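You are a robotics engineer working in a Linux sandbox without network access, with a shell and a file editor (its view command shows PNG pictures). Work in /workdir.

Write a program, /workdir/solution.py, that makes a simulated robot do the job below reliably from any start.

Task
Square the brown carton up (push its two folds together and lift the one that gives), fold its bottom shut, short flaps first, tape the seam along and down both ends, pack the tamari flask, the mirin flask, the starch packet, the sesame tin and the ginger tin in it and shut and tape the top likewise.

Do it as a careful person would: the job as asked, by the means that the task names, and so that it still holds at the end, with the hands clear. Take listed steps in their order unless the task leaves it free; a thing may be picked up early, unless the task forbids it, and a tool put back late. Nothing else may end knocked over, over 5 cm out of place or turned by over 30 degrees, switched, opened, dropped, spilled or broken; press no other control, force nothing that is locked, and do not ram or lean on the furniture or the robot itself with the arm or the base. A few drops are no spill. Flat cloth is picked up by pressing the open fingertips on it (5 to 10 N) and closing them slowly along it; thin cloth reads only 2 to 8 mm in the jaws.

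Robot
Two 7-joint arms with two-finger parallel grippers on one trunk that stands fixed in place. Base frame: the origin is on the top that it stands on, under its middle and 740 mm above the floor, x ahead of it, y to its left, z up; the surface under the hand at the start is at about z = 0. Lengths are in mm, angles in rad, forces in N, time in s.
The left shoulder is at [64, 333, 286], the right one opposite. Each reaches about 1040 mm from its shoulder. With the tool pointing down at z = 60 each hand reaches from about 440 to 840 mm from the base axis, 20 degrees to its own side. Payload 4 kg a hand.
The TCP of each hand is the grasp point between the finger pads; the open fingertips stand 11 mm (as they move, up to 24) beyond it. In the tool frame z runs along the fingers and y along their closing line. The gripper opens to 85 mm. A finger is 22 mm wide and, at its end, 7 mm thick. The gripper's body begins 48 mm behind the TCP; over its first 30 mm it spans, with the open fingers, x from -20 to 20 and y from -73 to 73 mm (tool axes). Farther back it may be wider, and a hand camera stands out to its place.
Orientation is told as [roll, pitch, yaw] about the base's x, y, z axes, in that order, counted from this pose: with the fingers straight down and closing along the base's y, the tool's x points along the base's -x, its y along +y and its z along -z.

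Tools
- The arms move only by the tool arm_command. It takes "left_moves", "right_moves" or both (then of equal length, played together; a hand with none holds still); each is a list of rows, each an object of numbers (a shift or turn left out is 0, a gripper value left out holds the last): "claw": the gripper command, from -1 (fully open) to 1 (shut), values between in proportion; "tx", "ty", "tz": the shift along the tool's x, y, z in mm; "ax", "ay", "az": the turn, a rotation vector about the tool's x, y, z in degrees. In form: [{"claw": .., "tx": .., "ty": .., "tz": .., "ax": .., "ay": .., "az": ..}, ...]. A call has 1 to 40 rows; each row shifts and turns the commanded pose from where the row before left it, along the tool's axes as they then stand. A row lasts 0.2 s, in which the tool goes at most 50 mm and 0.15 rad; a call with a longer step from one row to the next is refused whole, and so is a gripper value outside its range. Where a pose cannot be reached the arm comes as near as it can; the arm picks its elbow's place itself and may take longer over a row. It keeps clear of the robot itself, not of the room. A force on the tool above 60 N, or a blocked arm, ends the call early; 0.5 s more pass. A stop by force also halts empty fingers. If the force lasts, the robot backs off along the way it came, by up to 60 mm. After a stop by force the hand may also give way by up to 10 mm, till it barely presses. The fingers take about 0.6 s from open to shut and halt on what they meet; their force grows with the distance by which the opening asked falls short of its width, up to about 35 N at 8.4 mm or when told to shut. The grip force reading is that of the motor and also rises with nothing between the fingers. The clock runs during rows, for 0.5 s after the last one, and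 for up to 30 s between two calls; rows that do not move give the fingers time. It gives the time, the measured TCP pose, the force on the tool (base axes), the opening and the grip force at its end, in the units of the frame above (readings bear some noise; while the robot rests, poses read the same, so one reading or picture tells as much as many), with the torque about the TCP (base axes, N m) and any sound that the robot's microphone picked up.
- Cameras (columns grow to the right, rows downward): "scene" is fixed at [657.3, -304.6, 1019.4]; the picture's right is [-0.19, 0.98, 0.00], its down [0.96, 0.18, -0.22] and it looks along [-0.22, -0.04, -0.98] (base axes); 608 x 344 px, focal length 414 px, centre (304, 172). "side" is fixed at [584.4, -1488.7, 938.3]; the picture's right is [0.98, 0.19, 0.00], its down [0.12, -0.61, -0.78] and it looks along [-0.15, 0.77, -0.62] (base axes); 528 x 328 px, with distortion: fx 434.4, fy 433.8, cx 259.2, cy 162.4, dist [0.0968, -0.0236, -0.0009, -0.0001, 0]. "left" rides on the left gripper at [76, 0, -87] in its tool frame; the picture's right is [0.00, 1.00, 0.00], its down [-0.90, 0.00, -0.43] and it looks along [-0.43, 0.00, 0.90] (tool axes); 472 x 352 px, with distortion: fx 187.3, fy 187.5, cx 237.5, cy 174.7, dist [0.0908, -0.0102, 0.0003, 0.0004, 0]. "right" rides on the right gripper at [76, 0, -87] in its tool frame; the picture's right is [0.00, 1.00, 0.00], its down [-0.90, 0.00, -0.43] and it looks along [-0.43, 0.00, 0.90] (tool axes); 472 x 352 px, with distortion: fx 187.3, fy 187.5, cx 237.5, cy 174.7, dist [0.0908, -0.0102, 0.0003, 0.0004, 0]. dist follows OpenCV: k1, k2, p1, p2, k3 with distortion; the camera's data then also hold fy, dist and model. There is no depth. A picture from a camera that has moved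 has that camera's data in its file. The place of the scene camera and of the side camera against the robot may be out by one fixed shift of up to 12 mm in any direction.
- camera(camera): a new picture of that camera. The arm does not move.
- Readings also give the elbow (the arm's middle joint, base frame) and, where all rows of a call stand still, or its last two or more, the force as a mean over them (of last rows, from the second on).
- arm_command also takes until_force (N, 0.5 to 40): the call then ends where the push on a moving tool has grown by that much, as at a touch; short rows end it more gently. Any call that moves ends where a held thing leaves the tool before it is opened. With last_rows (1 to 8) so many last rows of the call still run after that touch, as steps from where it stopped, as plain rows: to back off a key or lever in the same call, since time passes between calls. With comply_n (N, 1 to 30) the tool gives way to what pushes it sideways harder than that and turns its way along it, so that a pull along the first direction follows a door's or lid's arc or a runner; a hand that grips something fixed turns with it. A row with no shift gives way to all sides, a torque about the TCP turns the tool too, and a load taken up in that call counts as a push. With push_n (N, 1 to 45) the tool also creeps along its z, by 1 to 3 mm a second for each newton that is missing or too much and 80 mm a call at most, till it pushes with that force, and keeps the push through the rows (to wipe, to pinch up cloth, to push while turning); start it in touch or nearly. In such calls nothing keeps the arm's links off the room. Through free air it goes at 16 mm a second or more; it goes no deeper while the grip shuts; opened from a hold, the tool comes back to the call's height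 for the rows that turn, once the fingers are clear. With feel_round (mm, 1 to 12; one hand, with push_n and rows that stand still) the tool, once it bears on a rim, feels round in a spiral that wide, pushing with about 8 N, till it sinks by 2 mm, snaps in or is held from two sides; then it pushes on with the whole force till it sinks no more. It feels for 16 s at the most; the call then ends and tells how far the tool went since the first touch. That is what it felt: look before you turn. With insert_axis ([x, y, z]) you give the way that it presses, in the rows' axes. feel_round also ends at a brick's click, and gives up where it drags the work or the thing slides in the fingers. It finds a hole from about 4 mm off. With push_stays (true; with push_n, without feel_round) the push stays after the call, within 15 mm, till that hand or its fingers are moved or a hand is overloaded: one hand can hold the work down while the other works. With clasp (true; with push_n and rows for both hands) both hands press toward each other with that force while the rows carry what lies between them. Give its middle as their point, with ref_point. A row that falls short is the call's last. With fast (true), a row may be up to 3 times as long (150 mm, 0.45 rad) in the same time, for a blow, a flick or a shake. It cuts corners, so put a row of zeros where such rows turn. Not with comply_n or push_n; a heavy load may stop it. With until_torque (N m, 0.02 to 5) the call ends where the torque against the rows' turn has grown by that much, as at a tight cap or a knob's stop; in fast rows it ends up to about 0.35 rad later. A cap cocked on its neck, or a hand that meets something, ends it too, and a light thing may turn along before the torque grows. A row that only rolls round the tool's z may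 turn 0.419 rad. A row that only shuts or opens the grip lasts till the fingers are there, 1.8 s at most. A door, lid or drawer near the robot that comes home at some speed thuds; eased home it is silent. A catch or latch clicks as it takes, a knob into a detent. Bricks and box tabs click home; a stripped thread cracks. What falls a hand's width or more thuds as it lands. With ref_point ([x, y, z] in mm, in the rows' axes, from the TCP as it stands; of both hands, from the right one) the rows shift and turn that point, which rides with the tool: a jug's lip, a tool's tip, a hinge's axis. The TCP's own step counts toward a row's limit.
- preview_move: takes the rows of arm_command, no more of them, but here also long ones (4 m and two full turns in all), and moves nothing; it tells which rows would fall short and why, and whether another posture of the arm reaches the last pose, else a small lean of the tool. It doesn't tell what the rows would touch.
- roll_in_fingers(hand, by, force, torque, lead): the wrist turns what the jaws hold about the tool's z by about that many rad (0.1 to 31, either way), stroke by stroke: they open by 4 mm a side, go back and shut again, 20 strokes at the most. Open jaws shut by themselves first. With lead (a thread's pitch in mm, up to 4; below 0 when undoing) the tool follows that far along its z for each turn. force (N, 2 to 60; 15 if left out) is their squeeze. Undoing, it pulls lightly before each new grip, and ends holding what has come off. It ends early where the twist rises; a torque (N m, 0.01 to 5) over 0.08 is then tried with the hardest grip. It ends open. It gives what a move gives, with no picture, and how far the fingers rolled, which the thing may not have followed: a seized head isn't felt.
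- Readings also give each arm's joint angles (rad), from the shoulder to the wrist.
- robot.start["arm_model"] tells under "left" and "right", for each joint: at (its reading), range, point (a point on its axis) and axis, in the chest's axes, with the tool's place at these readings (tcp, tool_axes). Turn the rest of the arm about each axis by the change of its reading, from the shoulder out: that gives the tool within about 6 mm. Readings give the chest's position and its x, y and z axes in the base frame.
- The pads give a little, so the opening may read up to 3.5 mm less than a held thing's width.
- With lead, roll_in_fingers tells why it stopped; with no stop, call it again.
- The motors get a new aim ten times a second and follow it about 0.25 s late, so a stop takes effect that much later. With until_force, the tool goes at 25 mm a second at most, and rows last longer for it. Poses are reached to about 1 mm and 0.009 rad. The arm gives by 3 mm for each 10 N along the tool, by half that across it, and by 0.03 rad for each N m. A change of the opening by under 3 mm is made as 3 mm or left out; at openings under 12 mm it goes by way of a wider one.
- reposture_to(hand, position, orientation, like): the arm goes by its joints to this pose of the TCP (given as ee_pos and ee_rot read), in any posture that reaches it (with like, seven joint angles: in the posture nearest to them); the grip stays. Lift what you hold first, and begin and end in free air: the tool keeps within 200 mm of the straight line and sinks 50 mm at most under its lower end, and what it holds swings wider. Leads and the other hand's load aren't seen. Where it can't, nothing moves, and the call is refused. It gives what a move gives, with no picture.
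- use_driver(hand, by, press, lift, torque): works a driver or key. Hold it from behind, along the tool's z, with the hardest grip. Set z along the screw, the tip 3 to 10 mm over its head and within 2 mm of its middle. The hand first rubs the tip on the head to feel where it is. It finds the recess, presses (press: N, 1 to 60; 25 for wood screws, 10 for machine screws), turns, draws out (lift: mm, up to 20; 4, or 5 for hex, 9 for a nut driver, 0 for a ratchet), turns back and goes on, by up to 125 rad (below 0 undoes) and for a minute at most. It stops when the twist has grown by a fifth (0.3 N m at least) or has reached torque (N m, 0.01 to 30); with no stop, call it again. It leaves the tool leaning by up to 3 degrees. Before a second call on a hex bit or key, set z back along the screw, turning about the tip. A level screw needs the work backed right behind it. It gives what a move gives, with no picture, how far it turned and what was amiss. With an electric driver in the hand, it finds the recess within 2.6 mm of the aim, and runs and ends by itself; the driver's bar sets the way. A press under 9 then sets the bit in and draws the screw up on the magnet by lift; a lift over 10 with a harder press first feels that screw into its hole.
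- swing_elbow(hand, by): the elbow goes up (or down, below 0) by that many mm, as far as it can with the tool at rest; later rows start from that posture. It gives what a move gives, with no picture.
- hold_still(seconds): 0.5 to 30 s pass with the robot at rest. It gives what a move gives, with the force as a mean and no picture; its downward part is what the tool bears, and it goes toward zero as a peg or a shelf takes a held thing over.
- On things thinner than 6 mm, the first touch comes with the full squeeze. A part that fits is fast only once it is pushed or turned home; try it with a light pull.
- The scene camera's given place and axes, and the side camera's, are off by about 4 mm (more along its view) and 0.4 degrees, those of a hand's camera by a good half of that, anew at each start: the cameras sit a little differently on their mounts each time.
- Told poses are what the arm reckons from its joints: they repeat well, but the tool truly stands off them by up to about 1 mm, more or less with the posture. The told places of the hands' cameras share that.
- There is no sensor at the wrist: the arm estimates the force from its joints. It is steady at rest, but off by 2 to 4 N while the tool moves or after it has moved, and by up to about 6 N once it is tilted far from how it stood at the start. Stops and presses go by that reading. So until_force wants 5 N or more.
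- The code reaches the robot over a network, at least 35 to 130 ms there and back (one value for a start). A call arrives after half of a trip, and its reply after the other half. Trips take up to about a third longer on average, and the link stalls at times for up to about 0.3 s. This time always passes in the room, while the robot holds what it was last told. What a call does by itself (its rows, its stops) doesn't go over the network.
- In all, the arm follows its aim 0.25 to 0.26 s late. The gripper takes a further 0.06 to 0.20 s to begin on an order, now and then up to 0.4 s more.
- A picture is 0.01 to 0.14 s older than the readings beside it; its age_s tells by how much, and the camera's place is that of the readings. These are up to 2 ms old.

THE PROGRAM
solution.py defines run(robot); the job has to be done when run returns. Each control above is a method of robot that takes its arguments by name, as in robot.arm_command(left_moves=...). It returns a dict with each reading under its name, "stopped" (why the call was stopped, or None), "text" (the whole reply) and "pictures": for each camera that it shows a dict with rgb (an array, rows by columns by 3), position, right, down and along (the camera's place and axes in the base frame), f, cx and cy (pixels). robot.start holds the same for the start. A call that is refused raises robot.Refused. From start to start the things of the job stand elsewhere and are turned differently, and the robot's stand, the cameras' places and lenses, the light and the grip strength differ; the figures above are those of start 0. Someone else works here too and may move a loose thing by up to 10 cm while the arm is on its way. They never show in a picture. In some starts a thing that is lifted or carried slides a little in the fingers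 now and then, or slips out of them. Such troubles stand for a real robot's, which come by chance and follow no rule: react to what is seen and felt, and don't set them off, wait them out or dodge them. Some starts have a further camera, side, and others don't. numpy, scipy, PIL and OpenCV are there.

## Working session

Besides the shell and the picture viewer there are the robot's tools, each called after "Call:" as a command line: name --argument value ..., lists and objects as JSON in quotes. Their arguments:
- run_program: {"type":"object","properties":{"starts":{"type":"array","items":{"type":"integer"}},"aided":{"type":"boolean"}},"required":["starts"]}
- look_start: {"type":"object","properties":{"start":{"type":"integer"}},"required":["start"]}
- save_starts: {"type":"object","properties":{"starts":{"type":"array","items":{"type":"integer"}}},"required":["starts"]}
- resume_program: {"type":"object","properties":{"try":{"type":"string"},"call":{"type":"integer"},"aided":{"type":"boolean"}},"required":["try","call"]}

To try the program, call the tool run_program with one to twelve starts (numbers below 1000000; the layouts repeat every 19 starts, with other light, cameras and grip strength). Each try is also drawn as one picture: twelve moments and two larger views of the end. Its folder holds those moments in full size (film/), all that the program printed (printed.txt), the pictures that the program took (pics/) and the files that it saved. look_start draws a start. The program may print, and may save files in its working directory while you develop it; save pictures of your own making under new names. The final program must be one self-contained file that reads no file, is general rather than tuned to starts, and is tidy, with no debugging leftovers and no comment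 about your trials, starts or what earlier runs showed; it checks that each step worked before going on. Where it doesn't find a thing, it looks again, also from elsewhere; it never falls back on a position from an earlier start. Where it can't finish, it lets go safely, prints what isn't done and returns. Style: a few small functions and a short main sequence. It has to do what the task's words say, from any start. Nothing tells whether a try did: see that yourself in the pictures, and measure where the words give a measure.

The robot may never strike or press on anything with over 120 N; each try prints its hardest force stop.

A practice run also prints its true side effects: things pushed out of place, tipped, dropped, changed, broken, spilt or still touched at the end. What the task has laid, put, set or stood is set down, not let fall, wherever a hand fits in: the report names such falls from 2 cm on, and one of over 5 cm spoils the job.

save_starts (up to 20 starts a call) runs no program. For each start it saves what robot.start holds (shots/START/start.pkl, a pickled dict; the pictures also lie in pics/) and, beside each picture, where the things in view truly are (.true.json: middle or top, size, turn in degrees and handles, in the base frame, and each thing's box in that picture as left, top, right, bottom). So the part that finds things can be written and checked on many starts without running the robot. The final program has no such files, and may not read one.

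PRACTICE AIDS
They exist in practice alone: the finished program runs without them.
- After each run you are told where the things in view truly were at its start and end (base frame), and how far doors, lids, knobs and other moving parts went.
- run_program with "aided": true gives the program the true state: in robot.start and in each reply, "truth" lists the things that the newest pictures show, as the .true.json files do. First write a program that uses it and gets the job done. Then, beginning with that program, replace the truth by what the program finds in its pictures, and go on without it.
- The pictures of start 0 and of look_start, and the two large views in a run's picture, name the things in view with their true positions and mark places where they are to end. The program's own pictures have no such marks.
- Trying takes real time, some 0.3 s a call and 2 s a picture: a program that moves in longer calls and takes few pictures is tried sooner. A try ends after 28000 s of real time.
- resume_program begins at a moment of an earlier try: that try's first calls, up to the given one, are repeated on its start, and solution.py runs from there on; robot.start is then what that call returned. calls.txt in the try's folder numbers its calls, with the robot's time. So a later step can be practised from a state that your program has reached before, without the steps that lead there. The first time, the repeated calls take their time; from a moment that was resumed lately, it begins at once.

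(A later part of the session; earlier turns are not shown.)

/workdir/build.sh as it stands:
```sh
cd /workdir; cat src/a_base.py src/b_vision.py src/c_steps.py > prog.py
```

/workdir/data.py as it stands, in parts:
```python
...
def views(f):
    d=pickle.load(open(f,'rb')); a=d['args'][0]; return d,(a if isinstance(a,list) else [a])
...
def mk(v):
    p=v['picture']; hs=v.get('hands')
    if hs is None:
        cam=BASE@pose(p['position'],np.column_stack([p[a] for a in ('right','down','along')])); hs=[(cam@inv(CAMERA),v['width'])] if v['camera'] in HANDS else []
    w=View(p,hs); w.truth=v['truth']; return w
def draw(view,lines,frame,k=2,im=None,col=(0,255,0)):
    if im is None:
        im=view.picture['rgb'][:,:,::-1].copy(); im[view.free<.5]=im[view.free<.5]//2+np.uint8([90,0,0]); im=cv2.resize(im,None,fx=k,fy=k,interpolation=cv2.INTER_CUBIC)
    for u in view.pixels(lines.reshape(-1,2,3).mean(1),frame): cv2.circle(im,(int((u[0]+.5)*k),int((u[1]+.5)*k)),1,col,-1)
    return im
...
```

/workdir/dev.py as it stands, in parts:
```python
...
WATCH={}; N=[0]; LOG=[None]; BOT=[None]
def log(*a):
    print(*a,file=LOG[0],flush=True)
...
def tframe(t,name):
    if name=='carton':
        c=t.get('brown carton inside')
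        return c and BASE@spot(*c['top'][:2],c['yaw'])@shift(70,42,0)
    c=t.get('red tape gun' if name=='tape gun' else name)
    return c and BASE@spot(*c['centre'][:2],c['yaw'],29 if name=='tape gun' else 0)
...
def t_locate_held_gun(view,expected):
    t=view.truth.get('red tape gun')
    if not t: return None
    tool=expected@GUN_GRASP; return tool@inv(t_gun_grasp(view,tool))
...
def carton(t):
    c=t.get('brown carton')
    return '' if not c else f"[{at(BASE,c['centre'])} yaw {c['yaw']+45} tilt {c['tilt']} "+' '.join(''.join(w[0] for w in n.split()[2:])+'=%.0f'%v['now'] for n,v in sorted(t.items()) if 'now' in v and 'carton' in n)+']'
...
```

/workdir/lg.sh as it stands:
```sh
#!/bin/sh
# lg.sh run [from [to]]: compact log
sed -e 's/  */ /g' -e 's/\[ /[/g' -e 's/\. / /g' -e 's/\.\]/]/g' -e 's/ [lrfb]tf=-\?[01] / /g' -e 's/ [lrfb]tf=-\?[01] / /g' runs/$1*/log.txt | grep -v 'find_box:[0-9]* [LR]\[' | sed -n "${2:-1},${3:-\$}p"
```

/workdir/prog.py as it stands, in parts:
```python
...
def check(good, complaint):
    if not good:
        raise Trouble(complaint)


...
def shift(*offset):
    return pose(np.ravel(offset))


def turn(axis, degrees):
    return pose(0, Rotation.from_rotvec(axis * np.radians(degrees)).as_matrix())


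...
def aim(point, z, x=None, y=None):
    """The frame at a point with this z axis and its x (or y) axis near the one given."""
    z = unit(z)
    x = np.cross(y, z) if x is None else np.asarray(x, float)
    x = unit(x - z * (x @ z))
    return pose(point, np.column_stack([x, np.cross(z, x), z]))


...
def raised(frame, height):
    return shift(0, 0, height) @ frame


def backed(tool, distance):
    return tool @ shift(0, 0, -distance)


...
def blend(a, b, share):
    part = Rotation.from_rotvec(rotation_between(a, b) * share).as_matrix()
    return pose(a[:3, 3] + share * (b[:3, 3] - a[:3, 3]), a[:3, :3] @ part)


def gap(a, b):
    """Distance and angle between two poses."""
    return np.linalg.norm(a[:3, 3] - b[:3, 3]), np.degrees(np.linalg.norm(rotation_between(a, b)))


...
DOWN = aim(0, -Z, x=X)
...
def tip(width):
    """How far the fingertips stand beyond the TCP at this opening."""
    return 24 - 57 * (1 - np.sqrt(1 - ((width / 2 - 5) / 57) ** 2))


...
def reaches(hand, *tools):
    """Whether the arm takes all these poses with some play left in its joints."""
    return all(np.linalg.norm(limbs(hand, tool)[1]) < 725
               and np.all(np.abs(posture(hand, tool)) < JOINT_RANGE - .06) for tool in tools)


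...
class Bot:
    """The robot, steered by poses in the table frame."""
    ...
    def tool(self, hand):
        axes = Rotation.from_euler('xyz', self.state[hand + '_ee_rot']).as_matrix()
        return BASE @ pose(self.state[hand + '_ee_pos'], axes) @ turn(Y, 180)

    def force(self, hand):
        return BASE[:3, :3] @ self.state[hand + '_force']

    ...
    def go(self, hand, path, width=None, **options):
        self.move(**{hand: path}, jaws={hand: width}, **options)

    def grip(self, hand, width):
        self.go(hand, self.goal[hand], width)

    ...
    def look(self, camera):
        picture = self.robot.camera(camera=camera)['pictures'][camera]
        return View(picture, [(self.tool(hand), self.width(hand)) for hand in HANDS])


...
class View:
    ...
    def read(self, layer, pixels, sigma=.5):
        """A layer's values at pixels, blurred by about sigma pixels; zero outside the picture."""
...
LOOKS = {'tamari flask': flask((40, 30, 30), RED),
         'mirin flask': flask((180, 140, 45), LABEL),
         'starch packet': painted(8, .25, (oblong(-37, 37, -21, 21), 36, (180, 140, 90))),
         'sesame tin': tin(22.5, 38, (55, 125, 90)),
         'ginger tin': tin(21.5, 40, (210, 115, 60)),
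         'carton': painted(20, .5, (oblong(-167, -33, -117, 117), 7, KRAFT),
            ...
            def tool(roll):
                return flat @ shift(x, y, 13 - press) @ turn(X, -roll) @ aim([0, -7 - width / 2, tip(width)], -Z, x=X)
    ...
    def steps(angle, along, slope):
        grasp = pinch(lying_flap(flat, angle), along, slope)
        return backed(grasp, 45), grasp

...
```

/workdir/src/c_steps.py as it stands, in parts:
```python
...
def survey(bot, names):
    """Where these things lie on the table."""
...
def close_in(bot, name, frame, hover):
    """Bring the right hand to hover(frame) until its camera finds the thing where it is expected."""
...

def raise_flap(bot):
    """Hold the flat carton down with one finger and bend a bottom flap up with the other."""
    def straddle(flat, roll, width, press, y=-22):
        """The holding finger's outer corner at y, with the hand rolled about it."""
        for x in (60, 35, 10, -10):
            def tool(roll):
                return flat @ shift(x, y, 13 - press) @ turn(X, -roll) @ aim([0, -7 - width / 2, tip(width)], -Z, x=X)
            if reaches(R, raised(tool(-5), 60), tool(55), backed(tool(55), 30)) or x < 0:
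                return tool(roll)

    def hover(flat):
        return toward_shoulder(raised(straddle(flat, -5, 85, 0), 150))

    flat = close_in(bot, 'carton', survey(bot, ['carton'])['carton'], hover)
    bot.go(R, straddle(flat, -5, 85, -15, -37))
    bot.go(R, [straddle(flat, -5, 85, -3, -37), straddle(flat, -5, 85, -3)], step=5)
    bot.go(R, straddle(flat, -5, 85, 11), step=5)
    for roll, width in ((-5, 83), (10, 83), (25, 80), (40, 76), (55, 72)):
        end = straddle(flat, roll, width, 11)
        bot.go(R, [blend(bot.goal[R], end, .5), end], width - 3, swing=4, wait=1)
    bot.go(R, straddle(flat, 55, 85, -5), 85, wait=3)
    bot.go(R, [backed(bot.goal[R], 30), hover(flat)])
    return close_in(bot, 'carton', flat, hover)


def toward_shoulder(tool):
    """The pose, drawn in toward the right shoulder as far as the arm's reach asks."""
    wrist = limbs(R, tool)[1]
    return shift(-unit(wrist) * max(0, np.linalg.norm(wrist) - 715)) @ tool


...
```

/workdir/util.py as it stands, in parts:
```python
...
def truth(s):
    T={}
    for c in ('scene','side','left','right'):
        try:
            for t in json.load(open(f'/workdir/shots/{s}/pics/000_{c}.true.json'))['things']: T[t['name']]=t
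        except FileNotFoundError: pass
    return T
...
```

View /workdir/v/a.png

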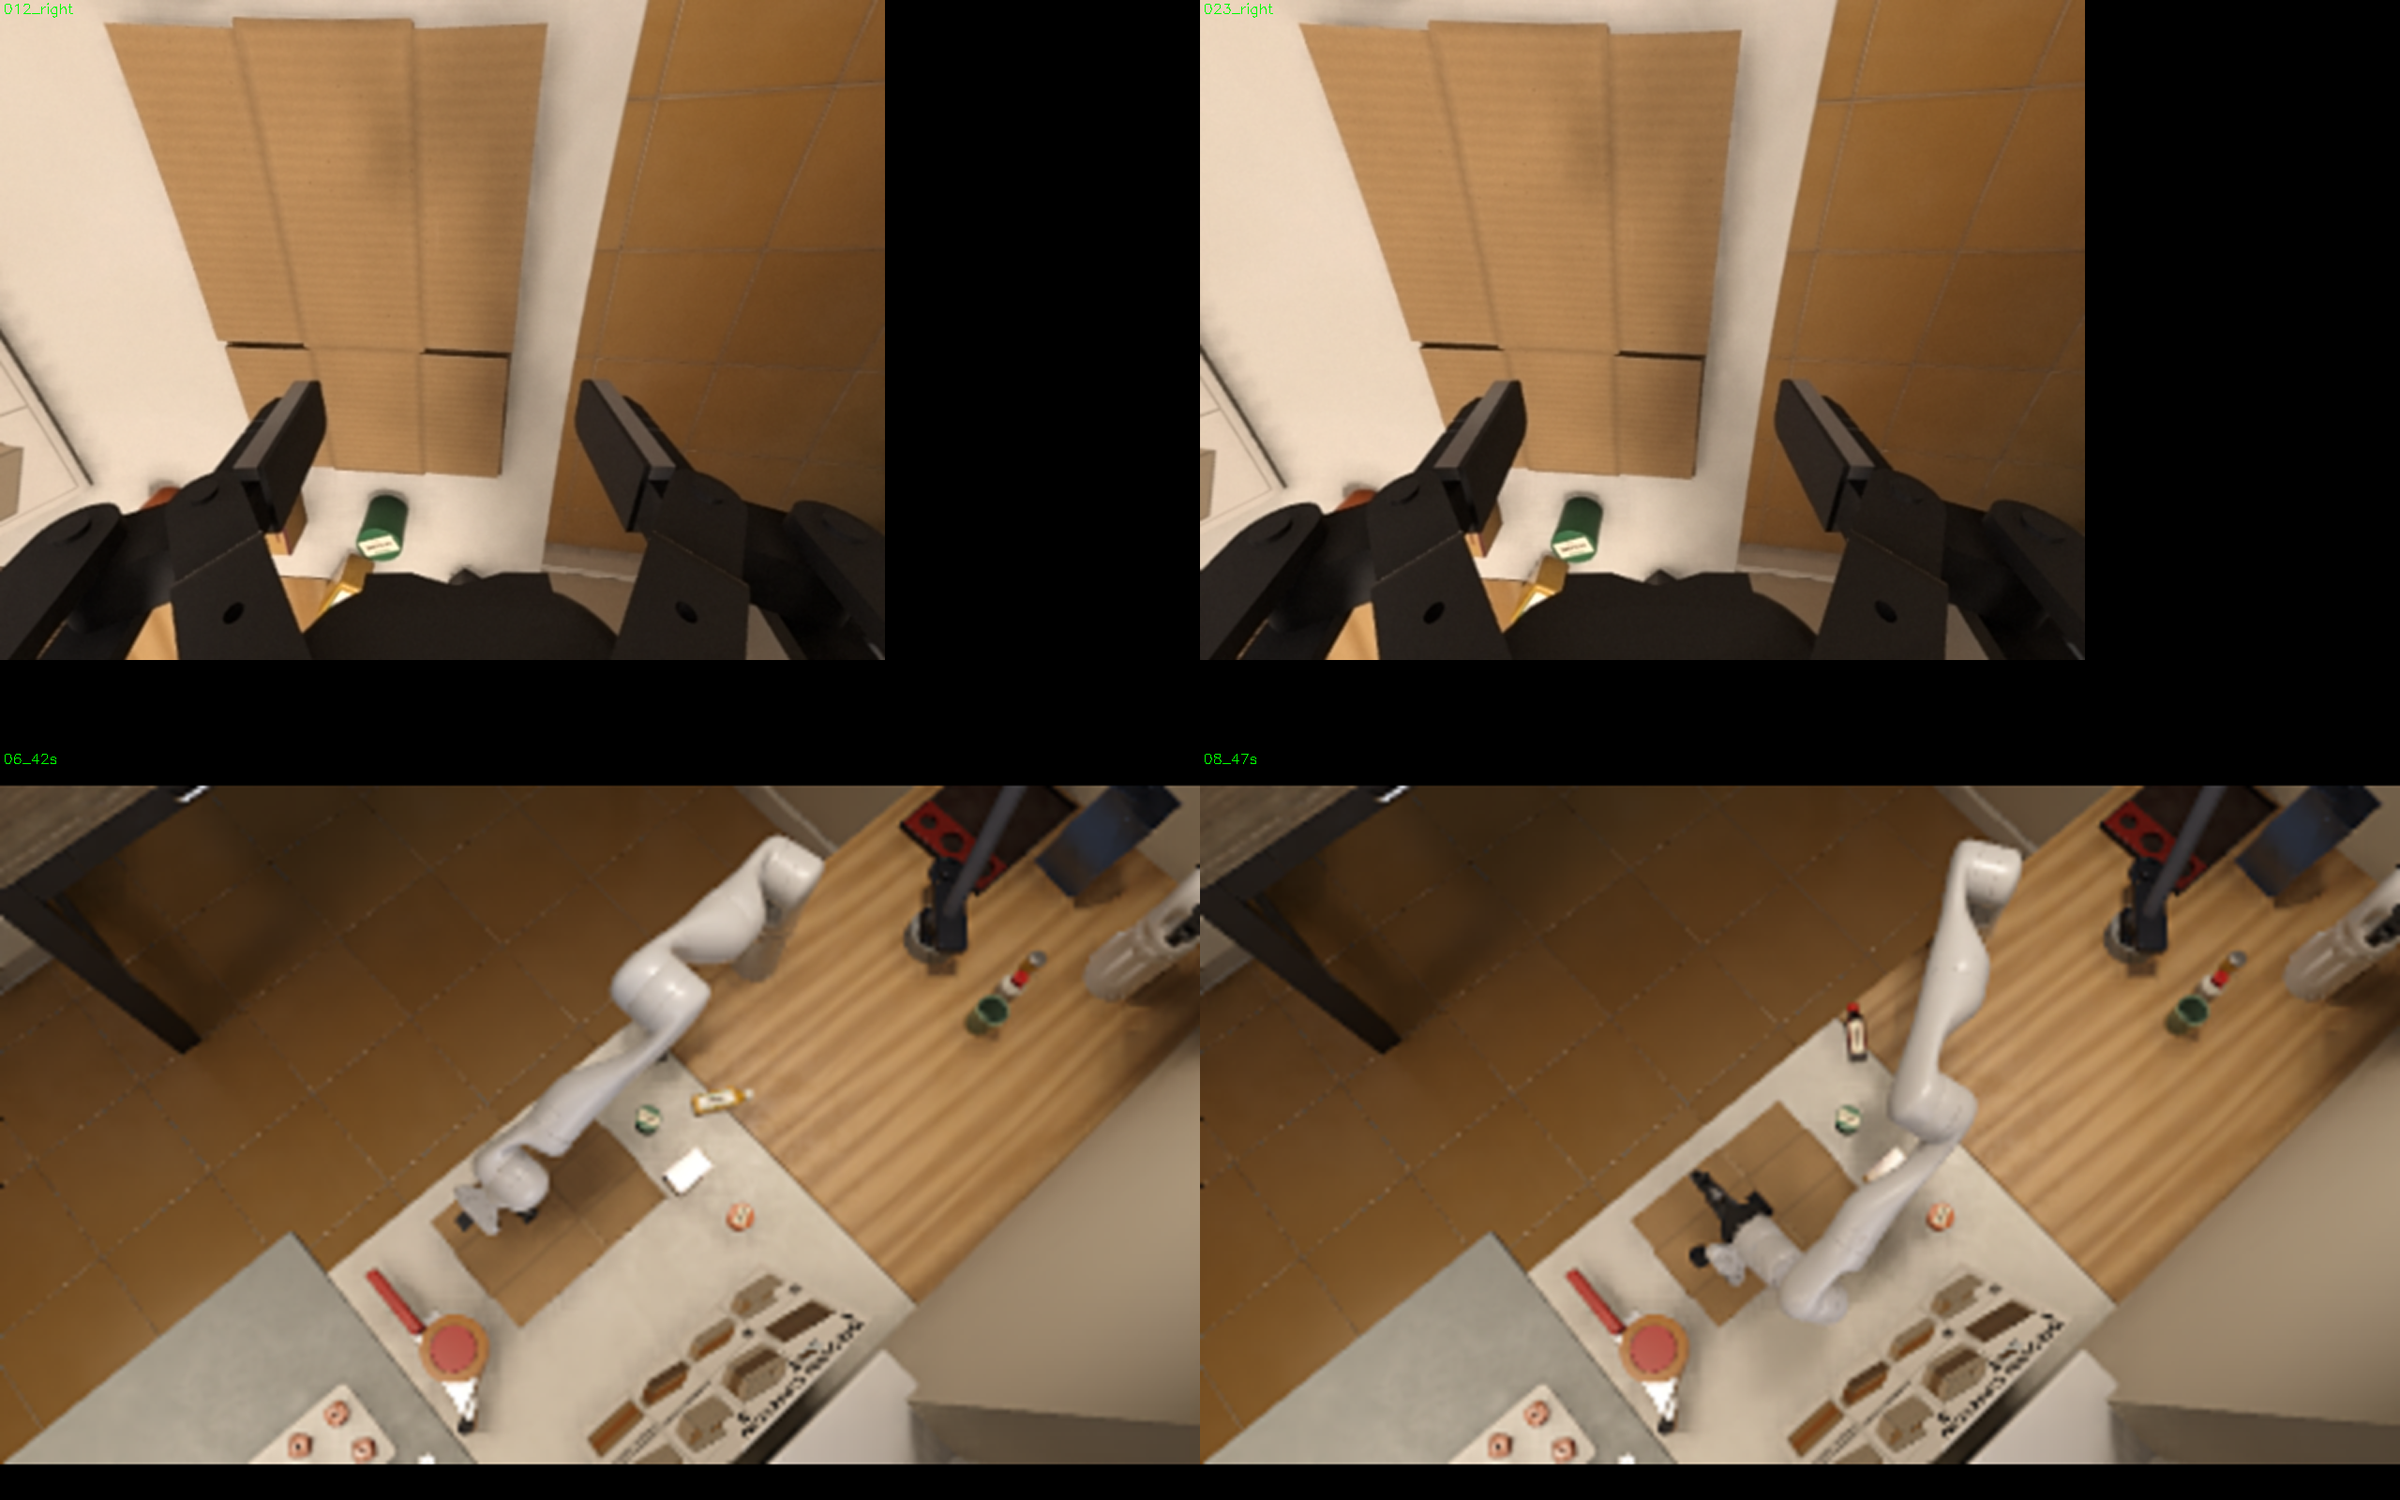

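```bash
cd /workdir && cat > solution.py <<'E'
import sys; sys.path.insert(0,'/workdir')
import dev
from prog import *
def straddle(flat, roll, width, press, y=-29):
    return flat @ shift(60, y, 13 - press) @ turn(X, -roll) @ aim([0, -width / 2, tip(width)], -Z, x=X)
def ang(bot):
    t=bot.look(R).truth.get('brown carton back bottom flap'); return t and t['now']
def stroke(bot,steps,tag):
    flat=dev.tframe(bot.look(R).truth,'carton'); o=[]
    bot.go(R, straddle(flat, -5, 85, -15, -44))
    bot.go(R, [straddle(flat, -5, 85, -3, -44), straddle(flat, -5, 85, -3)], step=5)
    bot.go(R, straddle(flat, -5, 85, steps[0][3]), step=5)
    for roll,squeeze,width,press in steps:
        end = straddle(flat, roll, width, press)
        bot.go(R, [blend(bot.goal[R], end, .5), end], squeeze, swing=4)
        o.append(f'r{roll} a{ang(bot)} w{bot.width(R)-squeeze:.1f} Fz{bot.force(R)[2]:.0f} e{gap(bot.tool(R),bot.goal[R])[0]:.0f}')
    bot.go(R, straddle(flat, roll, 85, -3), 85, wait=3)
    bot.go(R, [backed(bot.goal[R], 30), raised(straddle(flat,-5,85,0),150)])
    dev.log('RES',tag,' | '.join(o),'set',ang(bot))
def flatten(bot):
    flat=dev.tframe(bot.look(R).truth,'carton')
    bot.grip(R,0)
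    bot.go(R,[flat@shift(60,-95,100)@DOWN,flat@shift(60,-95,24+3)@DOWN],step=20,wait=4)
    bot.go(R,raised(straddle(flat,-5,85,0),150),85)
    dev.log('RES flat',ang(bot))
def main(robot):
    bot=Bot(robot); bot.gun_home=None
    A=[(-5,78,81,6),(10,75,78,7),(20,71,74,8),(30,67,71,8),(42,64,68,7),(55,61,66,6)]
    stroke(bot,A,'A'); flatten(bot)
    stroke(bot,[(*s[:3],s[3]-2.5) for s in A],'B'); flatten(bot)
    stroke(bot,A[:4],'C1'); stroke(bot,[(r,a-3,b-3,p) for r,a,b,p in A[:4]],'C2'); flatten(bot)
    stroke(bot,[(*s[:3],s[3]+3) for s in A],'D')
def run(robot):
    dev.go(robot,main)
E
sed -n 8,11p runs/063_start3/calls.txt | cut -c1-100
```

```text
8 35.9 s reposture_to
9 36.0 s camera
10 37.5 s arm_command
11 37.6 s camera
```

Call:
resume_program --try "063_start3" --call 8 --aided true

```text
start 3: the program ran to its end; ended at 132 s after 102 calls; force stops 0; side effects: none; picture: runs/064_start3/film.png
truly, at the start (base frame, mm): brown carton middle [422.0, -502.0, 2.0], turned -53.0 degrees; tamari flask middle [211.0, -491.0, 17.0], turned -105.0 degrees; brown carton inside top [389.0, -527.0, 74.0], turned -53.0 degrees; mirin flask middle [281.0, -375.0, 17.0], turned -45.0 degrees; starch packet middle [331.0, -287.0, 18.0], turned 30.0 degrees; sesame tin middle [398.0, -211.0, 19.0], turned -22.0 degrees; ginger tin middle [503.0, -323.0, 20.0], turned -163.0 degrees; brown carton left wall middle [404.0, -478.0, 8.0], turned to 2.0 degrees (shut 90.0, open 0.0); brown carton left bottom flap middle [340.0, -526.0, 8.0], turned to 0.0 degrees (shut 90.0, open 0.0); brown carton left top flap middle [468.0, -430.0, 8.0], turned to 0.0 degrees (shut 90.0, open 0.0); brown carton front bottom flap middle [355.0, -552.0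, 2.0], turned to 0.0 degrees (shut 90.0, open 0.0); brown carton front top flap middle [490.0, -452.0, 2.0], turned to 0.0 degrees (shut 90.0, open 0.0); brown carton back wall middle [506.0, -614.0, 11.0], turned to 178.0 degrees (shut 90.0, open 0.0); brown carton back bottom flap middle [439.0, -664.0, 11.0], turned to 0.0 degrees (shut 90.0, open 0.0); brown carton back top flap middle [573.0, -564.0, 11.0], turned to 0.0 degrees (shut 90.0, open 0.0); brown carton right wall middle [524.0, -639.0, 4.0], turned to 2.0 degrees (shut 90.0, open 0.0)
truly, at the end (base frame, mm): brown carton middle [466.0, -447.0, 2.0], turned -47.0 degrees; tamari flask middle [211.0, -491.0, 17.0], turned -105.0 degrees; brown carton inside top [435.0, -476.0, 74.0], turned -47.0 degrees; mirin flask middle [281.0, -375.0, 17.0], turned -45.0 degrees; starch packet middle [331.0, -287.0, 18.0], turned 30.0 degrees; sesame tin middle [398.0, -211.0, 19.0], turned -22.0 degrees; ginger tin middle [523.0, -303.0, 20.0], turned -165.0 degrees; brown carton back bottom flap middle [506.0, -602.0, 32.0], turned to -37.7 degrees (shut 90.0, open 0.0); brown carton right bottom flap middle [524.0, -626.0, 4.0], turned to 0.1 degrees (shut 90.0, open 0.0); brown carton back wall middle [561.0, -549.0, 11.0], turned to 178.0 degrees (shut 90.0, open 0.0); brown carton right wall middle [582.0, -572.0, 4.0], turned to 2.0 degrees (shut 90.0, open 0.0); brown carton front bottom flap middle [405.0, -504.0, 2.0], turned to 1.1 degrees (shut 90.0, open 0.0); brown carton left bottom flap middle [387.0, -480.0, 9.0], turned to -0.9 degrees (shut 90.0, open 0.0); brown carton back top flap middle [623.0, -492.0, 11.0], turned to -0.0 degrees (shut 90.0, open 0.0); brown carton right top flap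 middle [640.0, -517.0, 4.0], turned to 0.3 degrees (shut 90.0, open 0.0); brown carton left wall middle [445.0, -425.0, 8.0], turned to 2.0 degrees (shut 90.0, open 0.0)
truly, parts that move: brown carton left wall turns from 90 (shut) to 0 (open) degrees: 2 at the start, 2 to 2 on the way, 2 at the end; brown carton left bottom flap turns from 90 (shut) to 0 (open) degrees: 0 at the start, -0.9 to 0 on the way, -0.9 at the end; brown carton left top flap turns from 90 (shut) to 0 (open) degrees: 0 at the start, 0 to 0 on the way, 0 at the end; brown carton front bottom flap turns from 90 (shut) to 0 (open) degrees: 0 at the start, 0 to 1.3 on the way, 1.1 at the end; brown carton front top flap turns from 90 (shut) to 0 (open) degrees: 0 at the start, 0 to 0 on the way, 0 at the end; brown carton back wall turns from 90 (shut) to 0 (open) degrees: 178 at the start, 178 to 178 on the way, 178 at the end; brown carton back bottom flap turns from 90 (shut) to 0 (open) degrees: 0 at the start, -78.4 to 0.4 on the way, -37.7 at the end; brown carton back top flap turns from 90 (shut) to 0 (open) degrees: 0 at the start, 0 to 0 on the way, -0 at the end
done
```

```bash
cd /workdir && grep RES runs/064*/log.txt
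```

```text
RES A r-5 a-0.1 w3.6 Fz8 e5 | r10 a-16.5 w3.0 Fz10 e6 | r20 a-27.0 w3.8 Fz13 e7 | r30 a-34.1 w5.4 Fz10 e6 | r42 a-47.2 w3.7 Fz13 e8 | r55 a-60.8 w3.3 Fz16 e9 set -27.1
RES flat -12.2
RES B r-5 a-13.2 w2.8 Fz6 e3 | r10 a-30.4 w1.8 Fz8 e4 | r20 a-41.9 w3.4 Fz10 e5 | r30 a-47.5 w3.4 Fz5 e3 | r42 a-60.5 w2.4 Fz8 e4 | r55 a-74.8 w2.2 Fz11 e5 set -35.3
RES flat -14.6
RES C1 r-5 a-16.0 w3.2 Fz9 e5 | r10 a-34.1 w3.4 Fz11 e6 | r20 a-46.1 w3.8 Fz14 e7 | r30 a-51.8 w3.8 Fz9 e6 set -23.6
RES C2 r-5 a-23.6 w3.8 Fz10 e5 | r10 a-41.8 w2.8 Fz11 e6 | r20 a-54.3 w4.0 Fz13 e7 | r30 a-62.9 w4.4 Fz11 e7 set -25.6
RES flat -14.5
RES D r-5 a-15.4 w4.4 Fz14 e7 | r10 a-33.2 w3.8 Fz15 e8 | r20 a-45.7 w5.5 Fz16 e10 | r30 a-49.7 w5.4 Fz10 e6 | r42 a-63.5 w4.4 Fz14 e7 | r55 a-78.4 w3.3 Fz18 e9 set -37.7
```

```bash
cd /workdir && python - <<'E'
import re
s=open('src/c_steps.py').read()
a=s.index('def raise_flap'); b=s.index('def toward_shoulder')
s=s[:a]+'''def raise_flap(bot):
    """Hold the flat carton down with one finger and bend a bottom flap up with the other."""
    def straddle(flat, roll, width, press, y=-29):
        """The hand rolled about its holding fingertip, which stands at y on the carton."""
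        def tool(x, roll):
            hand = aim([0, -width / 2, tip(width)], -Z, x=X)
            return flat @ shift(x, y, 13 - press) @ turn(X, -roll) @ hand

        return tool(next((x for x in (60, 35, 10) if reaches(R, raised(tool(x, -5), 60), tool(x, 55))), -10), roll)

    def hover(flat):
        return toward_shoulder(raised(straddle(flat, -5, 85, 0, -44), 150))

    flat = close_in(bot, 'carton', survey(bot, ['carton'])['carton'], hover)
    bot.go(R, straddle(flat, -5, 85, -15, -44))
    bot.go(R, [straddle(flat, -5, 85, -3, -44), straddle(flat, -5, 85, -3)], step=5)
    bot.go(R, straddle(flat, -5, 85, 6), step=5)
    for roll, width, press in ((-5, 81, 6), (10, 78, 7), (20, 74, 7), (30, 70, 9), (42, 67, 7), (55, 64, 5)):
        end = straddle(flat, roll, width, press)
        bot.go(R, [blend(bot.goal[R], end, .5), end], width - 3, swing=4)
    check(bot.width(R) > 62, 'the flap slid off the finger')
    bot.go(R, straddle(flat, 55, 85, -3), 85, wait=3)
    flat = flat @ shift(0, 12, 0)
    bot.go(R, [backed(bot.goal[R], 30), hover(flat)])
    return close_in(bot, 'carton', flat, hover)


'''+s[b:]
open('src/c_steps.py','w').write(s)
E
sh build.sh; cat > solution.py <<'E'
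import sys; sys.path.insert(0,'/workdir')
import dev
def run(robot):
    dev.WATCH['run_tape']='side'
    dev.go(robot)
E
cp solution.py whole.py
```

```text
(no output)
```

Call:
run_program --starts '[3,11]' --aided true

```text
start 3: the program ran to its end; ended at 222 s after 91 calls; force stops 0; side effects: carton back bottom is still touched; carton front bottom is still touched; tape gun is still touched; picture: runs/065_start3/film.png
truly, at the start (base frame, mm): brown carton middle [422.0, -502.0, 2.0], turned -53.0 degrees; tamari flask middle [211.0, -491.0, 17.0], turned -105.0 degrees; brown carton inside top [389.0, -527.0, 74.0], turned -53.0 degrees; mirin flask middle [281.0, -375.0, 17.0], turned -45.0 degrees; starch packet middle [331.0, -287.0, 18.0], turned 30.0 degrees; sesame tin middle [398.0, -211.0, 19.0], turned -22.0 degrees; ginger tin middle [503.0, -323.0, 20.0], turned -163.0 degrees; brown carton left wall middle [404.0, -478.0, 8.0], turned to 2.0 degrees (shut 90.0, open 0.0); brown carton left bottom flap middle [340.0, -526.0, 8.0], turned to 0.0 degrees (shut 90.0, open 0.0); brown carton left top flap middle [468.0, -430.0, 8.0], turned to 0.0 degrees (shut 90.0, open 0.0); brown carton front bottom flap middle [355.0, -552.0, 2.0], turned to 0.0 degrees (shut 90.0, open 0.0); brown carton front top flap middle [490.0, -452.0, 2.0], turned to 0.0 degrees (shut 90.0, open 0.0); brown carton back wall middle [506.0, -614.0, 11.0], turned to 178.0 degrees (shut 90.0, open 0.0); brown carton back bottom flap middle [439.0, -664.0, 11.0], turned to 0.0 degrees (shut 90.0, open 0.0); brown carton back top flap middle [573.0, -564.0, 11.0], turned to 0.0 degrees (shut 90.0, open 0.0); brown carton right wall middle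 [524.0, -639.0, 4.0], turned to 2.0 degrees (shut 90.0, open 0.0)
truly, at the end (base frame, mm): brown carton middle [203.0, -47.0, 119.0], turned -105.0 degrees; tamari flask middle [211.0, -491.0, 17.0], turned -105.0 degrees; brown carton inside top [272.0, -66.0, 161.0], turned -105.0 degrees; mirin flask middle [281.0, -375.0, 17.0], turned -45.0 degrees; starch packet middle [331.0, -287.0, 18.0], turned 30.0 degrees; sesame tin middle [398.0, -211.0, 19.0], turned -22.0 degrees; ginger tin middle [503.0, -323.0, 20.0], turned -163.0 degrees; brown carton right bottom flap middle [255.0, -132.0, 163.0], turned to 90.0 degrees (shut 90.0, open 0.0); brown carton front bottom flap middle [237.0, -57.0, 167.0], turned to 90.3 degrees (shut 90.0, open 0.0); brown carton back bottom flap middle [306.0, -79.0, 167.0], turned to 90.3 degrees (shut 90.0, open 0.0); red tape gun middle [316.0, 80.0, 379.0], turned 74.0 degrees; brown carton right wall middle [245.0, -166.0, 119.0], turned to 88.7 degrees (shut 90.0, open 0.0); brown carton back wall middle [341.0, -88.0, 119.0], turned to 91.3 degrees (shut 90.0, open 0.0); brown carton left bottom flap middle [289.0, -4.0, 163.0], turned to 90.0 degrees (shut 90.0, open 0.0); brown carton right top flap middle [245.0, -166.0, 39.0], turned to -0.1 degrees (shut 90.0, open 0.0); brown carton left wall middle [299.0, 30.0, 119.0], turned to 88.7 degrees (shut 90.0, open 0.0)
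truly, parts that move: brown carton left wall turns from 90 (shut) to 0 (open) degrees: 2 at the start, 2 to 134.5 on the way, 88.7 at the end; brown carton left bottom flap turns from 90 (shut) to 0 (open) degrees: 0 at the start, 0 to 130.4 on the way, 90 at the end; brown carton left top flap turns from 90 (shut) to 0 (open) degrees: 0 at the start, 0 to 0 on the way, 0 at the end; brown carton front bottom flap turns from 90 (shut) to 0 (open) degrees: 0 at the start, -2.7 to 90.3 on the way, 90.3 at the end; brown carton front top flap turns from 90 (shut) to 0 (open) degrees: 0 at the start, 0 to 7.2 on the way, 3.2 at the end; brown carton back wall turns from 90 (shut) to 0 (open) degrees: 178 at the start, 45.5 to 178 on the way, 91.3 at the end; brown carton back bottom flap turns from 90 (shut) to 0 (open) degrees: 0 at the start, -60.8 to 90.3 on the way, 90.3 at the end; brown carton back top flap turns from 90 (shut) to 0 (open) degrees: 0 at the start, -7.7 to 0.8 on the way, 0.8 at the end
TROUBLE the tape gun slipped in the fingers ['run:1034', 'seal:860', 'run_tape:839', 'gun_grasp:805', 'check:24']

start 11: the program ran to its end; ended at 288 s after 124 calls; force stops 0; side effects: tape gun is still touched; picture: runs/065_start11/film.png
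truly, at the start (base frame, mm): brown carton middle [510.0, -629.0, 2.0], turned -45.0 degrees; tamari flask middle [225.0, -512.0, 17.0], turned -172.0 degrees; brown carton inside top [480.0, -658.0, 74.0], turned -45.0 degrees; mirin flask middle [347.0, -388.0, 17.0], turned 107.0 degrees; starch packet middle [482.0, -446.0, 18.0], turned 135.0 degrees; sesame tin middle [394.0, -518.0, 19.0], turned 68.0 degrees; ginger tin middle [556.0, -355.0, 20.0], turned -20.0 degrees; brown carton left wall middle [489.0, -607.0, 8.0], turned to 2.0 degrees (shut 90.0, open 0.0); brown carton left bottom flap middle [432.0, -664.0, 8.0], turned to 0.0 degrees (shut 90.0, open 0.0); brown carton front bottom flap middle [451.0, -688.0, 2.0], turned to 0.0 degrees (shut 90.0, open 0.0); brown carton left top flap middle [545.0, -551.0, 8.0], turned to 0.0 degrees (shut 90.0, open 0.0); brown carton front top flap middle [569.0, -569.0, 2.0], turned to 0.0 degrees (shut 90.0, open 0.0); brown carton back wall middle [609.0, -728.0, 11.0], turned to 178.0 degrees (shut 90.0, open 0.0); brown carton back bottom flap middle [549.0, -787.0, 11.0], turned to 0.0 degrees (shut 90.0, open 0.0); brown carton back top flap middle [668.0, -668.0, 11.0], turned to 0.0 degrees (shut 90.0, open 0.0); brown carton right wall middle [630.0, -749.0, 4.0], turned to 2.0 degrees (shut 90.0, open 0.0)
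truly, at the end (base frame, mm): brown carton middle [206.0, -58.0, 119.0], turned -106.0 degrees; tamari flask middle [225.0, -512.0, 17.0], turned -172.0 degrees; brown carton inside top [275.0, -78.0, 161.0], turned -106.0 degrees; mirin flask middle [347.0, -388.0, 17.0], turned 107.0 degrees; starch packet middle [482.0, -446.0, 18.0], turned 135.0 degrees; sesame tin middle [394.0, -518.0, 19.0], turned 68.0 degrees; ginger tin middle [556.0, -355.0, 20.0], turned -20.0 degrees; red tape gun middle [548.0, -581.0, 197.0], turned 44.0 degrees; brown carton front bottom flap middle [240.0, -68.0, 167.0], turned to 90.3 degrees (shut 90.0, open 0.0); brown carton left bottom flap middle [294.0, -14.0, 163.0], turned to 90.0 degrees (shut 90.0, open 0.0); brown carton back bottom flap middle [310.0, -88.0, 167.0], turned to 90.3 degrees (shut 90.0, open 0.0); brown carton right bottom flap middle [256.0, -142.0, 163.0], turned to 90.0 degrees (shut 90.0, open 0.0); brown carton left wall middle [303.0, 20.0, 119.0], turned to 90.2 degrees (shut 90.0, open 0.0); brown carton back wall middle [344.0, -98.0, 119.0], turned to 89.8 degrees (shut 90.0, open 0.0); brown carton right wall middle [247.0, -176.0, 119.0], turned to 90.2 degrees (shut 90.0, open 0.0); brown carton front top flap middle [207.0, -59.0, 35.0], turned to 1.4 degrees (shut 90.0, open 0.0)
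truly, parts that move: brown carton left wall turns from 90 (shut) to 0 (open) degrees: 2 at the start, 2 to 134.4 on the way, 90.2 at the end; brown carton left bottom flap turns from 90 (shut) to 0 (open) degrees: 0 at the start, 0 to 131.4 on the way, 90 at the end; brown carton front bottom flap turns from 90 (shut) to 0 (open) degrees: 0 at the start, -3.9 to 91.1 on the way, 90.3 at the end; brown carton left top flap turns from 90 (shut) to 0 (open) degrees: 0 at the start, 0 to 0 on the way, 0 at the end; brown carton front top flap turns from 90 (shut) to 0 (open) degrees: 0 at the start, 0 to 6.1 on the way, 1.4 at the end; brown carton back wall turns from 90 (shut) to 0 (open) degrees: 178 at the start, 45.6 to 178 on the way, 89.8 at the end; brown carton back bottom flap turns from 90 (shut) to 0 (open) degrees: 0 at the start, -60.3 to 90.3 on the way, 90.3 at the end; brown carton back top flap turns from 90 (shut) to 0 (open) degrees: 0 at the start, -5.2 to 1.9 on the way, 1.9 at the end
TROUBLE the tape gun slipped in the fingers ['run:1034', 'seal:861', 'stow_gun:812', 'gun_grasp:805', 'check:24']
```

```bash
cd /workdir; ./lg.sh 065_start3 | grep -v '^#.* e[0-3] F[^s]*$' | cut -c1-230
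```

```text
 #7 survey:545 locate q0.34 carton [719.1 -66 -8.7] err [-3.7 -0.8 -0.7] [[653.4 -56.6 2 ] yaw -8.0 tilt 0 bbf=0 bw=178 fbf=0 lbf=0 lw=2 rbf=-0 rw=2]
 #9 close_in:556 locate q0.14 carton [725.2 -65.8 -8.4] err [2.3 0.3 -0.4] [[653.4 -56.6 2 ] yaw -8.0 tilt 0 bbf=0 bw=178 fbf=0 lbf=0 lw=2 rbf=-0 rw=2]
#12 40s raise_flap:615 R[775 -146 17] e4 F[1.3 -1.8 7.9] w85.6 
#13 41s raise_flap:618 R[776 -146 19] e5 F[0.2 -3.7 8.1] w81.2 
#14 43s raise_flap:618 R[777 -140 31] e6 F[1.1 -3 9.4] w78.0 
#15 44s raise_flap:618 R[778 -135 38] e6 F[-0.1 -3.3 11.8] w74.0 
#16 46s raise_flap:618 R[778 -127 40] e5 F[1.2 -2.3 9.6] w73.6 
#17 48s raise_flap:618 R[780 -120 47] e7 F[-0.8 -3.7 13.8] w68.4 
#18 49s raise_flap:618 R[781 -110 52] e9 F[-1.3 -4.4 17.7] w64.3 
 #21 close_in:556 locate q0.06 carton [724.7 -45.8 -6.6] err [2.2 1.9 0.4] [[652.7 -38.9 2 ] yaw -7.0 tilt 0 bbf=-27 bw=178 fbf=0 lbf=0 lw=2 rbf=0 rw=2]
 #50 find_box:571 locate_box q0.59 [244.2 145.3 119.7] [-2 0 4 -32] err [1.3 3.1 -0.3] [-2 -0 5 -4] [[186 109.6 119 ] yaw -60.0 tilt 90 bbf=-28 bw=90 fbf=-1 lbf=0 lw=90 rbf=0 rw=90]
 #62 find_box:571 locate_box q0.46 [239.7 146.5 117.6] [72 72 6 -36] err [-0.8 6.9 -2.4] [-0 0 7 -8] [[183.1 115.3 119 ] yaw -60.0 tilt 90 bbf=-28 bw=92 fbf=-1 lbf=72 lw=88 rbf=72 rw=88]
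#67 170s fold_long_flaps:746 L[218 105 194] e5 F[4.1 2 6.7] w0.0 
#70 179s fold_long_flaps:750 R[257 183 194] e4 F[2.2 -1.1 11.9] w0.0 
#72 182s fold_long_flaps:752 L[262 91 188] e5 F[-2.5 -0.4 9.7] w66.4 
 #76 find_box:571 locate_box q0.46 [238.8 146.5 118.3] [90 90 90 90] err [0.9 -0.2 -1.7] [0 0 -0 -0] [[176.8 110.3 119 ] yaw -60.0 tilt 90 bbf=90 bw=91 fbf=90 ftf=3 lbf=90 lw=89 rbf=90 rw=89]
 #81 survey:545 locate q0.56 tape gun [962.8 25 89 ] False 
 #83 close_in:556 locate q0.43 tape gun [963.1 25 89 ] err [1.6 2.1 0 ] 
 [[176.8 110.3 119 ] yaw -60.0 tilt 90 bbf=90 bw=91 fbf=90 lbf=90 lw=89 rbf=90 rw=89]
 #91 gun_grasp:804 locate_held_gun q0.25 False [-52.7 -17 -3.5] a39.1
TROUBLE the tape gun slipped in the fingers ['run:1034', 'seal:860', 'run_tape:839', 'gun_grasp:805', 'check:24']
```

```bash
cd /workdir && ./lg.sh 065_start11 | grep -v '^#.* e[0-3] F[^s]*$' | cut -c1-200 | tail -42; cat data.py; ls runs/065_start*/see | grep held
```

```text
#12 41s raise_flap:615 R[912 -158 18] e5 F[-1.6 -0.9 7.2] w85.7 
#13 42s raise_flap:618 R[914 -159 20] e6 F[-0.1 -2.3 6.3] w80.1 
#14 43s raise_flap:618 R[914 -153 32] e7 F[-0.1 -3 6 ] w77.6 
#15 44s raise_flap:618 R[914 -147 38] e7 F[-0.5 -4.2 5.6] w72.8 
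#16 46s raise_flap:618 R[914 -141 43] e8 F[-0.1 -4.9 6.8] w70.8 
#17 47s raise_flap:618 R[915 -133 49] e9 F[-2.1 -7.4 9.2] w66.1 
#18 49s raise_flap:618 R[915 -123 53] e10 F[-3 -5.9 12 ] w63.6 
 #21 close_in:556 locate q0.12 carton [877.2 -68.5 -0.6] err [2.5 -3.1 -0.6] 
 #50 find_box:571 locate_box q0.60 [248 145.5 120.1] [0 0 0 -26] err [-2.8 1.1 0.1] [0 -0 1 2] [[186 112.4 119 ] yaw -60.0 tilt 90 bbf=-28 bw=91 fbf=-1 lbf=0 lw=89 rbf=0 rw=89]
 #62 find_box:571 locate_box q0.55 [248.1 145.8 120.2] [72 72 0 -26] err [-3.6 0.6 0.2] [-1 0 1 2] [[185.3 113.1 119 ] yaw -60.0 tilt 90 bbf=-28 bw=92 fbf=-1 lbf=73 lw=88 rbf=72 rw=88]
#67 173s fold_long_flaps:746 L[229 105 194] e5 F[1.7 0 5.4] w0.0 
#70 182s fold_long_flaps:750 R[263 184 194] e4 F[-0.6 -0 12.5] w0.0 
#72 186s fold_long_flaps:752 L[272 93 188] e5 F[-3.5 0.4 9.1] w66.4 
 #76 find_box:571 locate_box q0.52 [243.7 140.1 118.8] [90 90 90 90] err [-3.4 3.9 -1.2] [0 0 -0 -0] [[183.8 108.9 119 ] yaw -60.0 tilt 90 bbf=90 bw=91 fbf=90 lbf=90 lw=89 rbf=90 rw=89]
 #81 survey:545 locate q0.30 tape gun [1148.4 -40.2 90.5] False 
 #83 close_in:556 locate q0.37 tape gun [1150.3 -46.4 90.2] err [-1.2 -0.6 0.2] 
#84 221s slide_gun:775 R[1153 -8 90] e4 F[1.3 0.8 -0.1] w70.3 
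#85 223s slide_gun:776 R[1153 -8 72] e10 F[-0.4 -1 7.7] w70.8 
#86 227s slide_gun:777 R[963 13 72] e11 F[5.2 0.1 9.1] w71.1 
 #88 slide_gun:779 locate q0.58 tape gun [947.4 -24.9 90.3] err [-0.9 -1.3 0.3] 
 #90 close_in:556 locate q0.57 tape gun [945.8 -21.1 90.3] err [2.9 0.3 0.3] 
 [[183.8 108.9 119 ] yaw -60.0 tilt 90 bbf=90 bw=91 fbf=90 lbf=90 lw=89 rbf=90 rw=89]
 #98 gun_grasp:804 locate_held_gun q0.32 [-53.6 -17 -4.8] a39.9 [-52.5 -17 -4.1] a38.6
 [[183.8 108.9 119 ] yaw -60.0 tilt 90 bbf=90 bw=91 fbf=90 lbf=90 lw=89 rbf=90 rw=89]
 [[186.7 106.1 119 ] yaw -61.0 tilt 90 bbf=90 bw=91 fbf=90 lbf=90 lw=89 rbf=90 rw=89]
#103 257s run_tape:842 R[211 189 377] e7 F[-2.5 3.8 11.4] w22.4 heard: rip, rip, rip 
 [[188.1 104.7 119 ] yaw -61.0 tilt 90 bbf=90 bw=90 fbf=90 lbf=90 lw=90 rbf=90 rw=90]
 [[188.1 104.7 119 ] yaw -61.0 tilt 90 bbf=90 bw=90 fbf=90 lbf=90 lw=90 rbf=90 rw=90]
#107 266s run_tape:844 R[356 -74 297] e4 F[-2.2 1.1 5.7] w22.4 heard: rip, rip, rip, rip, rip 
 [[188.1 104.7 119 ] yaw -61.0 tilt 90 bbf=90 bw=90 fbf=90 lbf=90 lw=90 rbf=90 rw=90]
#109 269s run_tape:845 L[221 176 182] e6 F[-1.4 0.3 13 ] w85.7 
 [[188.1 104.7 119 ] yaw -61.0 tilt 90 bbf=90 bw=90 fbf=90 lbf=90 lw=90 rbf=90 rw=90]
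 [[188.1 104.7 119 ] yaw -61.0 tilt 90 bbf=90 bw=90 fbf=90 lbf=90 lw=90 rbf=90 rw=90]
 [[188.1 104.7 119 ] yaw -61.0 tilt 90 bbf=90 bw=90 fbf=90 lbf=90 lw=90 rbf=90 rw=90]
 [[188.1 104.7 119 ] yaw -61.0 tilt 90 bbf=90 bw=90 fbf=90 lbf=90 lw=90 rbf=90 rw=90]
#117 280s run_tape:851 R[338 -42 300] e1 F[2 -6.6 -4.4] w22.1 heard: snap 
 [[188.1 104.7 119 ] yaw -61.0 tilt 90 bbf=90 bw=90 fbf=90 lbf=90 lw=90 rbf=90 rw=90]
 [[188.1 104.7 119 ] yaw -61.0 tilt 90 bbf=90 bw=90 fbf=90 lbf=90 lw=90 rbf=90 rw=90]
 [[186.7 104.7 119 ] yaw -61.0 tilt 90 bbf=90 bw=90 fbf=90 lbf=90 lw=90 rbf=90 rw=90]
#123 288s stow_gun:811 R[814 -74 192] e5 F[1.6 -1.1 -3 ] w22.1 
 #124 gun_grasp:804 locate_held_gun q0.27 False [-51.5 -17 -4.6] a38.5
TROUBLE the tape gun slipped in the fingers ['run:1034', 'seal:861', 'stow_gun:812', 'gun_grasp:805', 'check:24']
import pickle,glob,numpy as np,util,dev
from prog import *
def views(f):
    d=pickle.load(open(f,'rb')); a=d['args'][0]; return d,(a if isinstance(a,list) else [a])
def layout(f): return int(f.split('_start')[1].split('/')[0])
def mk(v):
    p=v['picture']; hs=v.get('hands')
    if hs is None:
        cam=BASE@pose(p['position'],np.column_stack([p[a] for a in ('right','down','along')])); hs=[(cam@inv(CAMERA),v['width'])] if v['camera'] in HANDS else []
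    w=View(p,hs); w.truth=v['truth']; return w
def draw(view,lines,frame,k=2,im=None,col=(0,255,0)):
    if im is None:
        im=view.picture['rgb'][:,:,::-1].copy(); im[view.free<.5]=im[view.free<.5]//2+np.uint8([90,0,0]); im=cv2.resize(im,None,fx=k,fy=k,interpolation=cv2.INTER_CUBIC)
    for u in view.pixels(lines.reshape(-1,2,3).mean(1),frame): cv2.circle(im,(int((u[0]+.5)*k),int((u[1]+.5)*k)),1,col,-1)
    return im
def err(F,G,name=''):
    e=dev.xyy(inv(G)@F)
    if 'flask' not in name and name not in('carton','tape gun'): e[2]=(e[2]+90)%180-90
    return e
098_locate_held_gun.pkl
124_locate_held_gun.pkl
091_locate_held_gun.pkl
```

```bash
cd /workdir && cat > /tmp/t4.py <<'E'
import sys; sys.path.insert(0,'/workdir')
from data import *
ims=[]
for f in sys.argv[1:]:
    d,vs=views(f); v=mk(vs[0]); T=dev.t_locate_held_gun(v,d['args'][1])
    im=draw(v,LOOKS['tape gun'].lines,T if T is not None else d['args'][1],k=2)
    ims.append(im[:520,170:780])
cv2.imwrite('v/a.png',np.hstack(ims))
E
python /tmp/t4.py runs/065_start*/see/*held*
```

```text
(no output)
```

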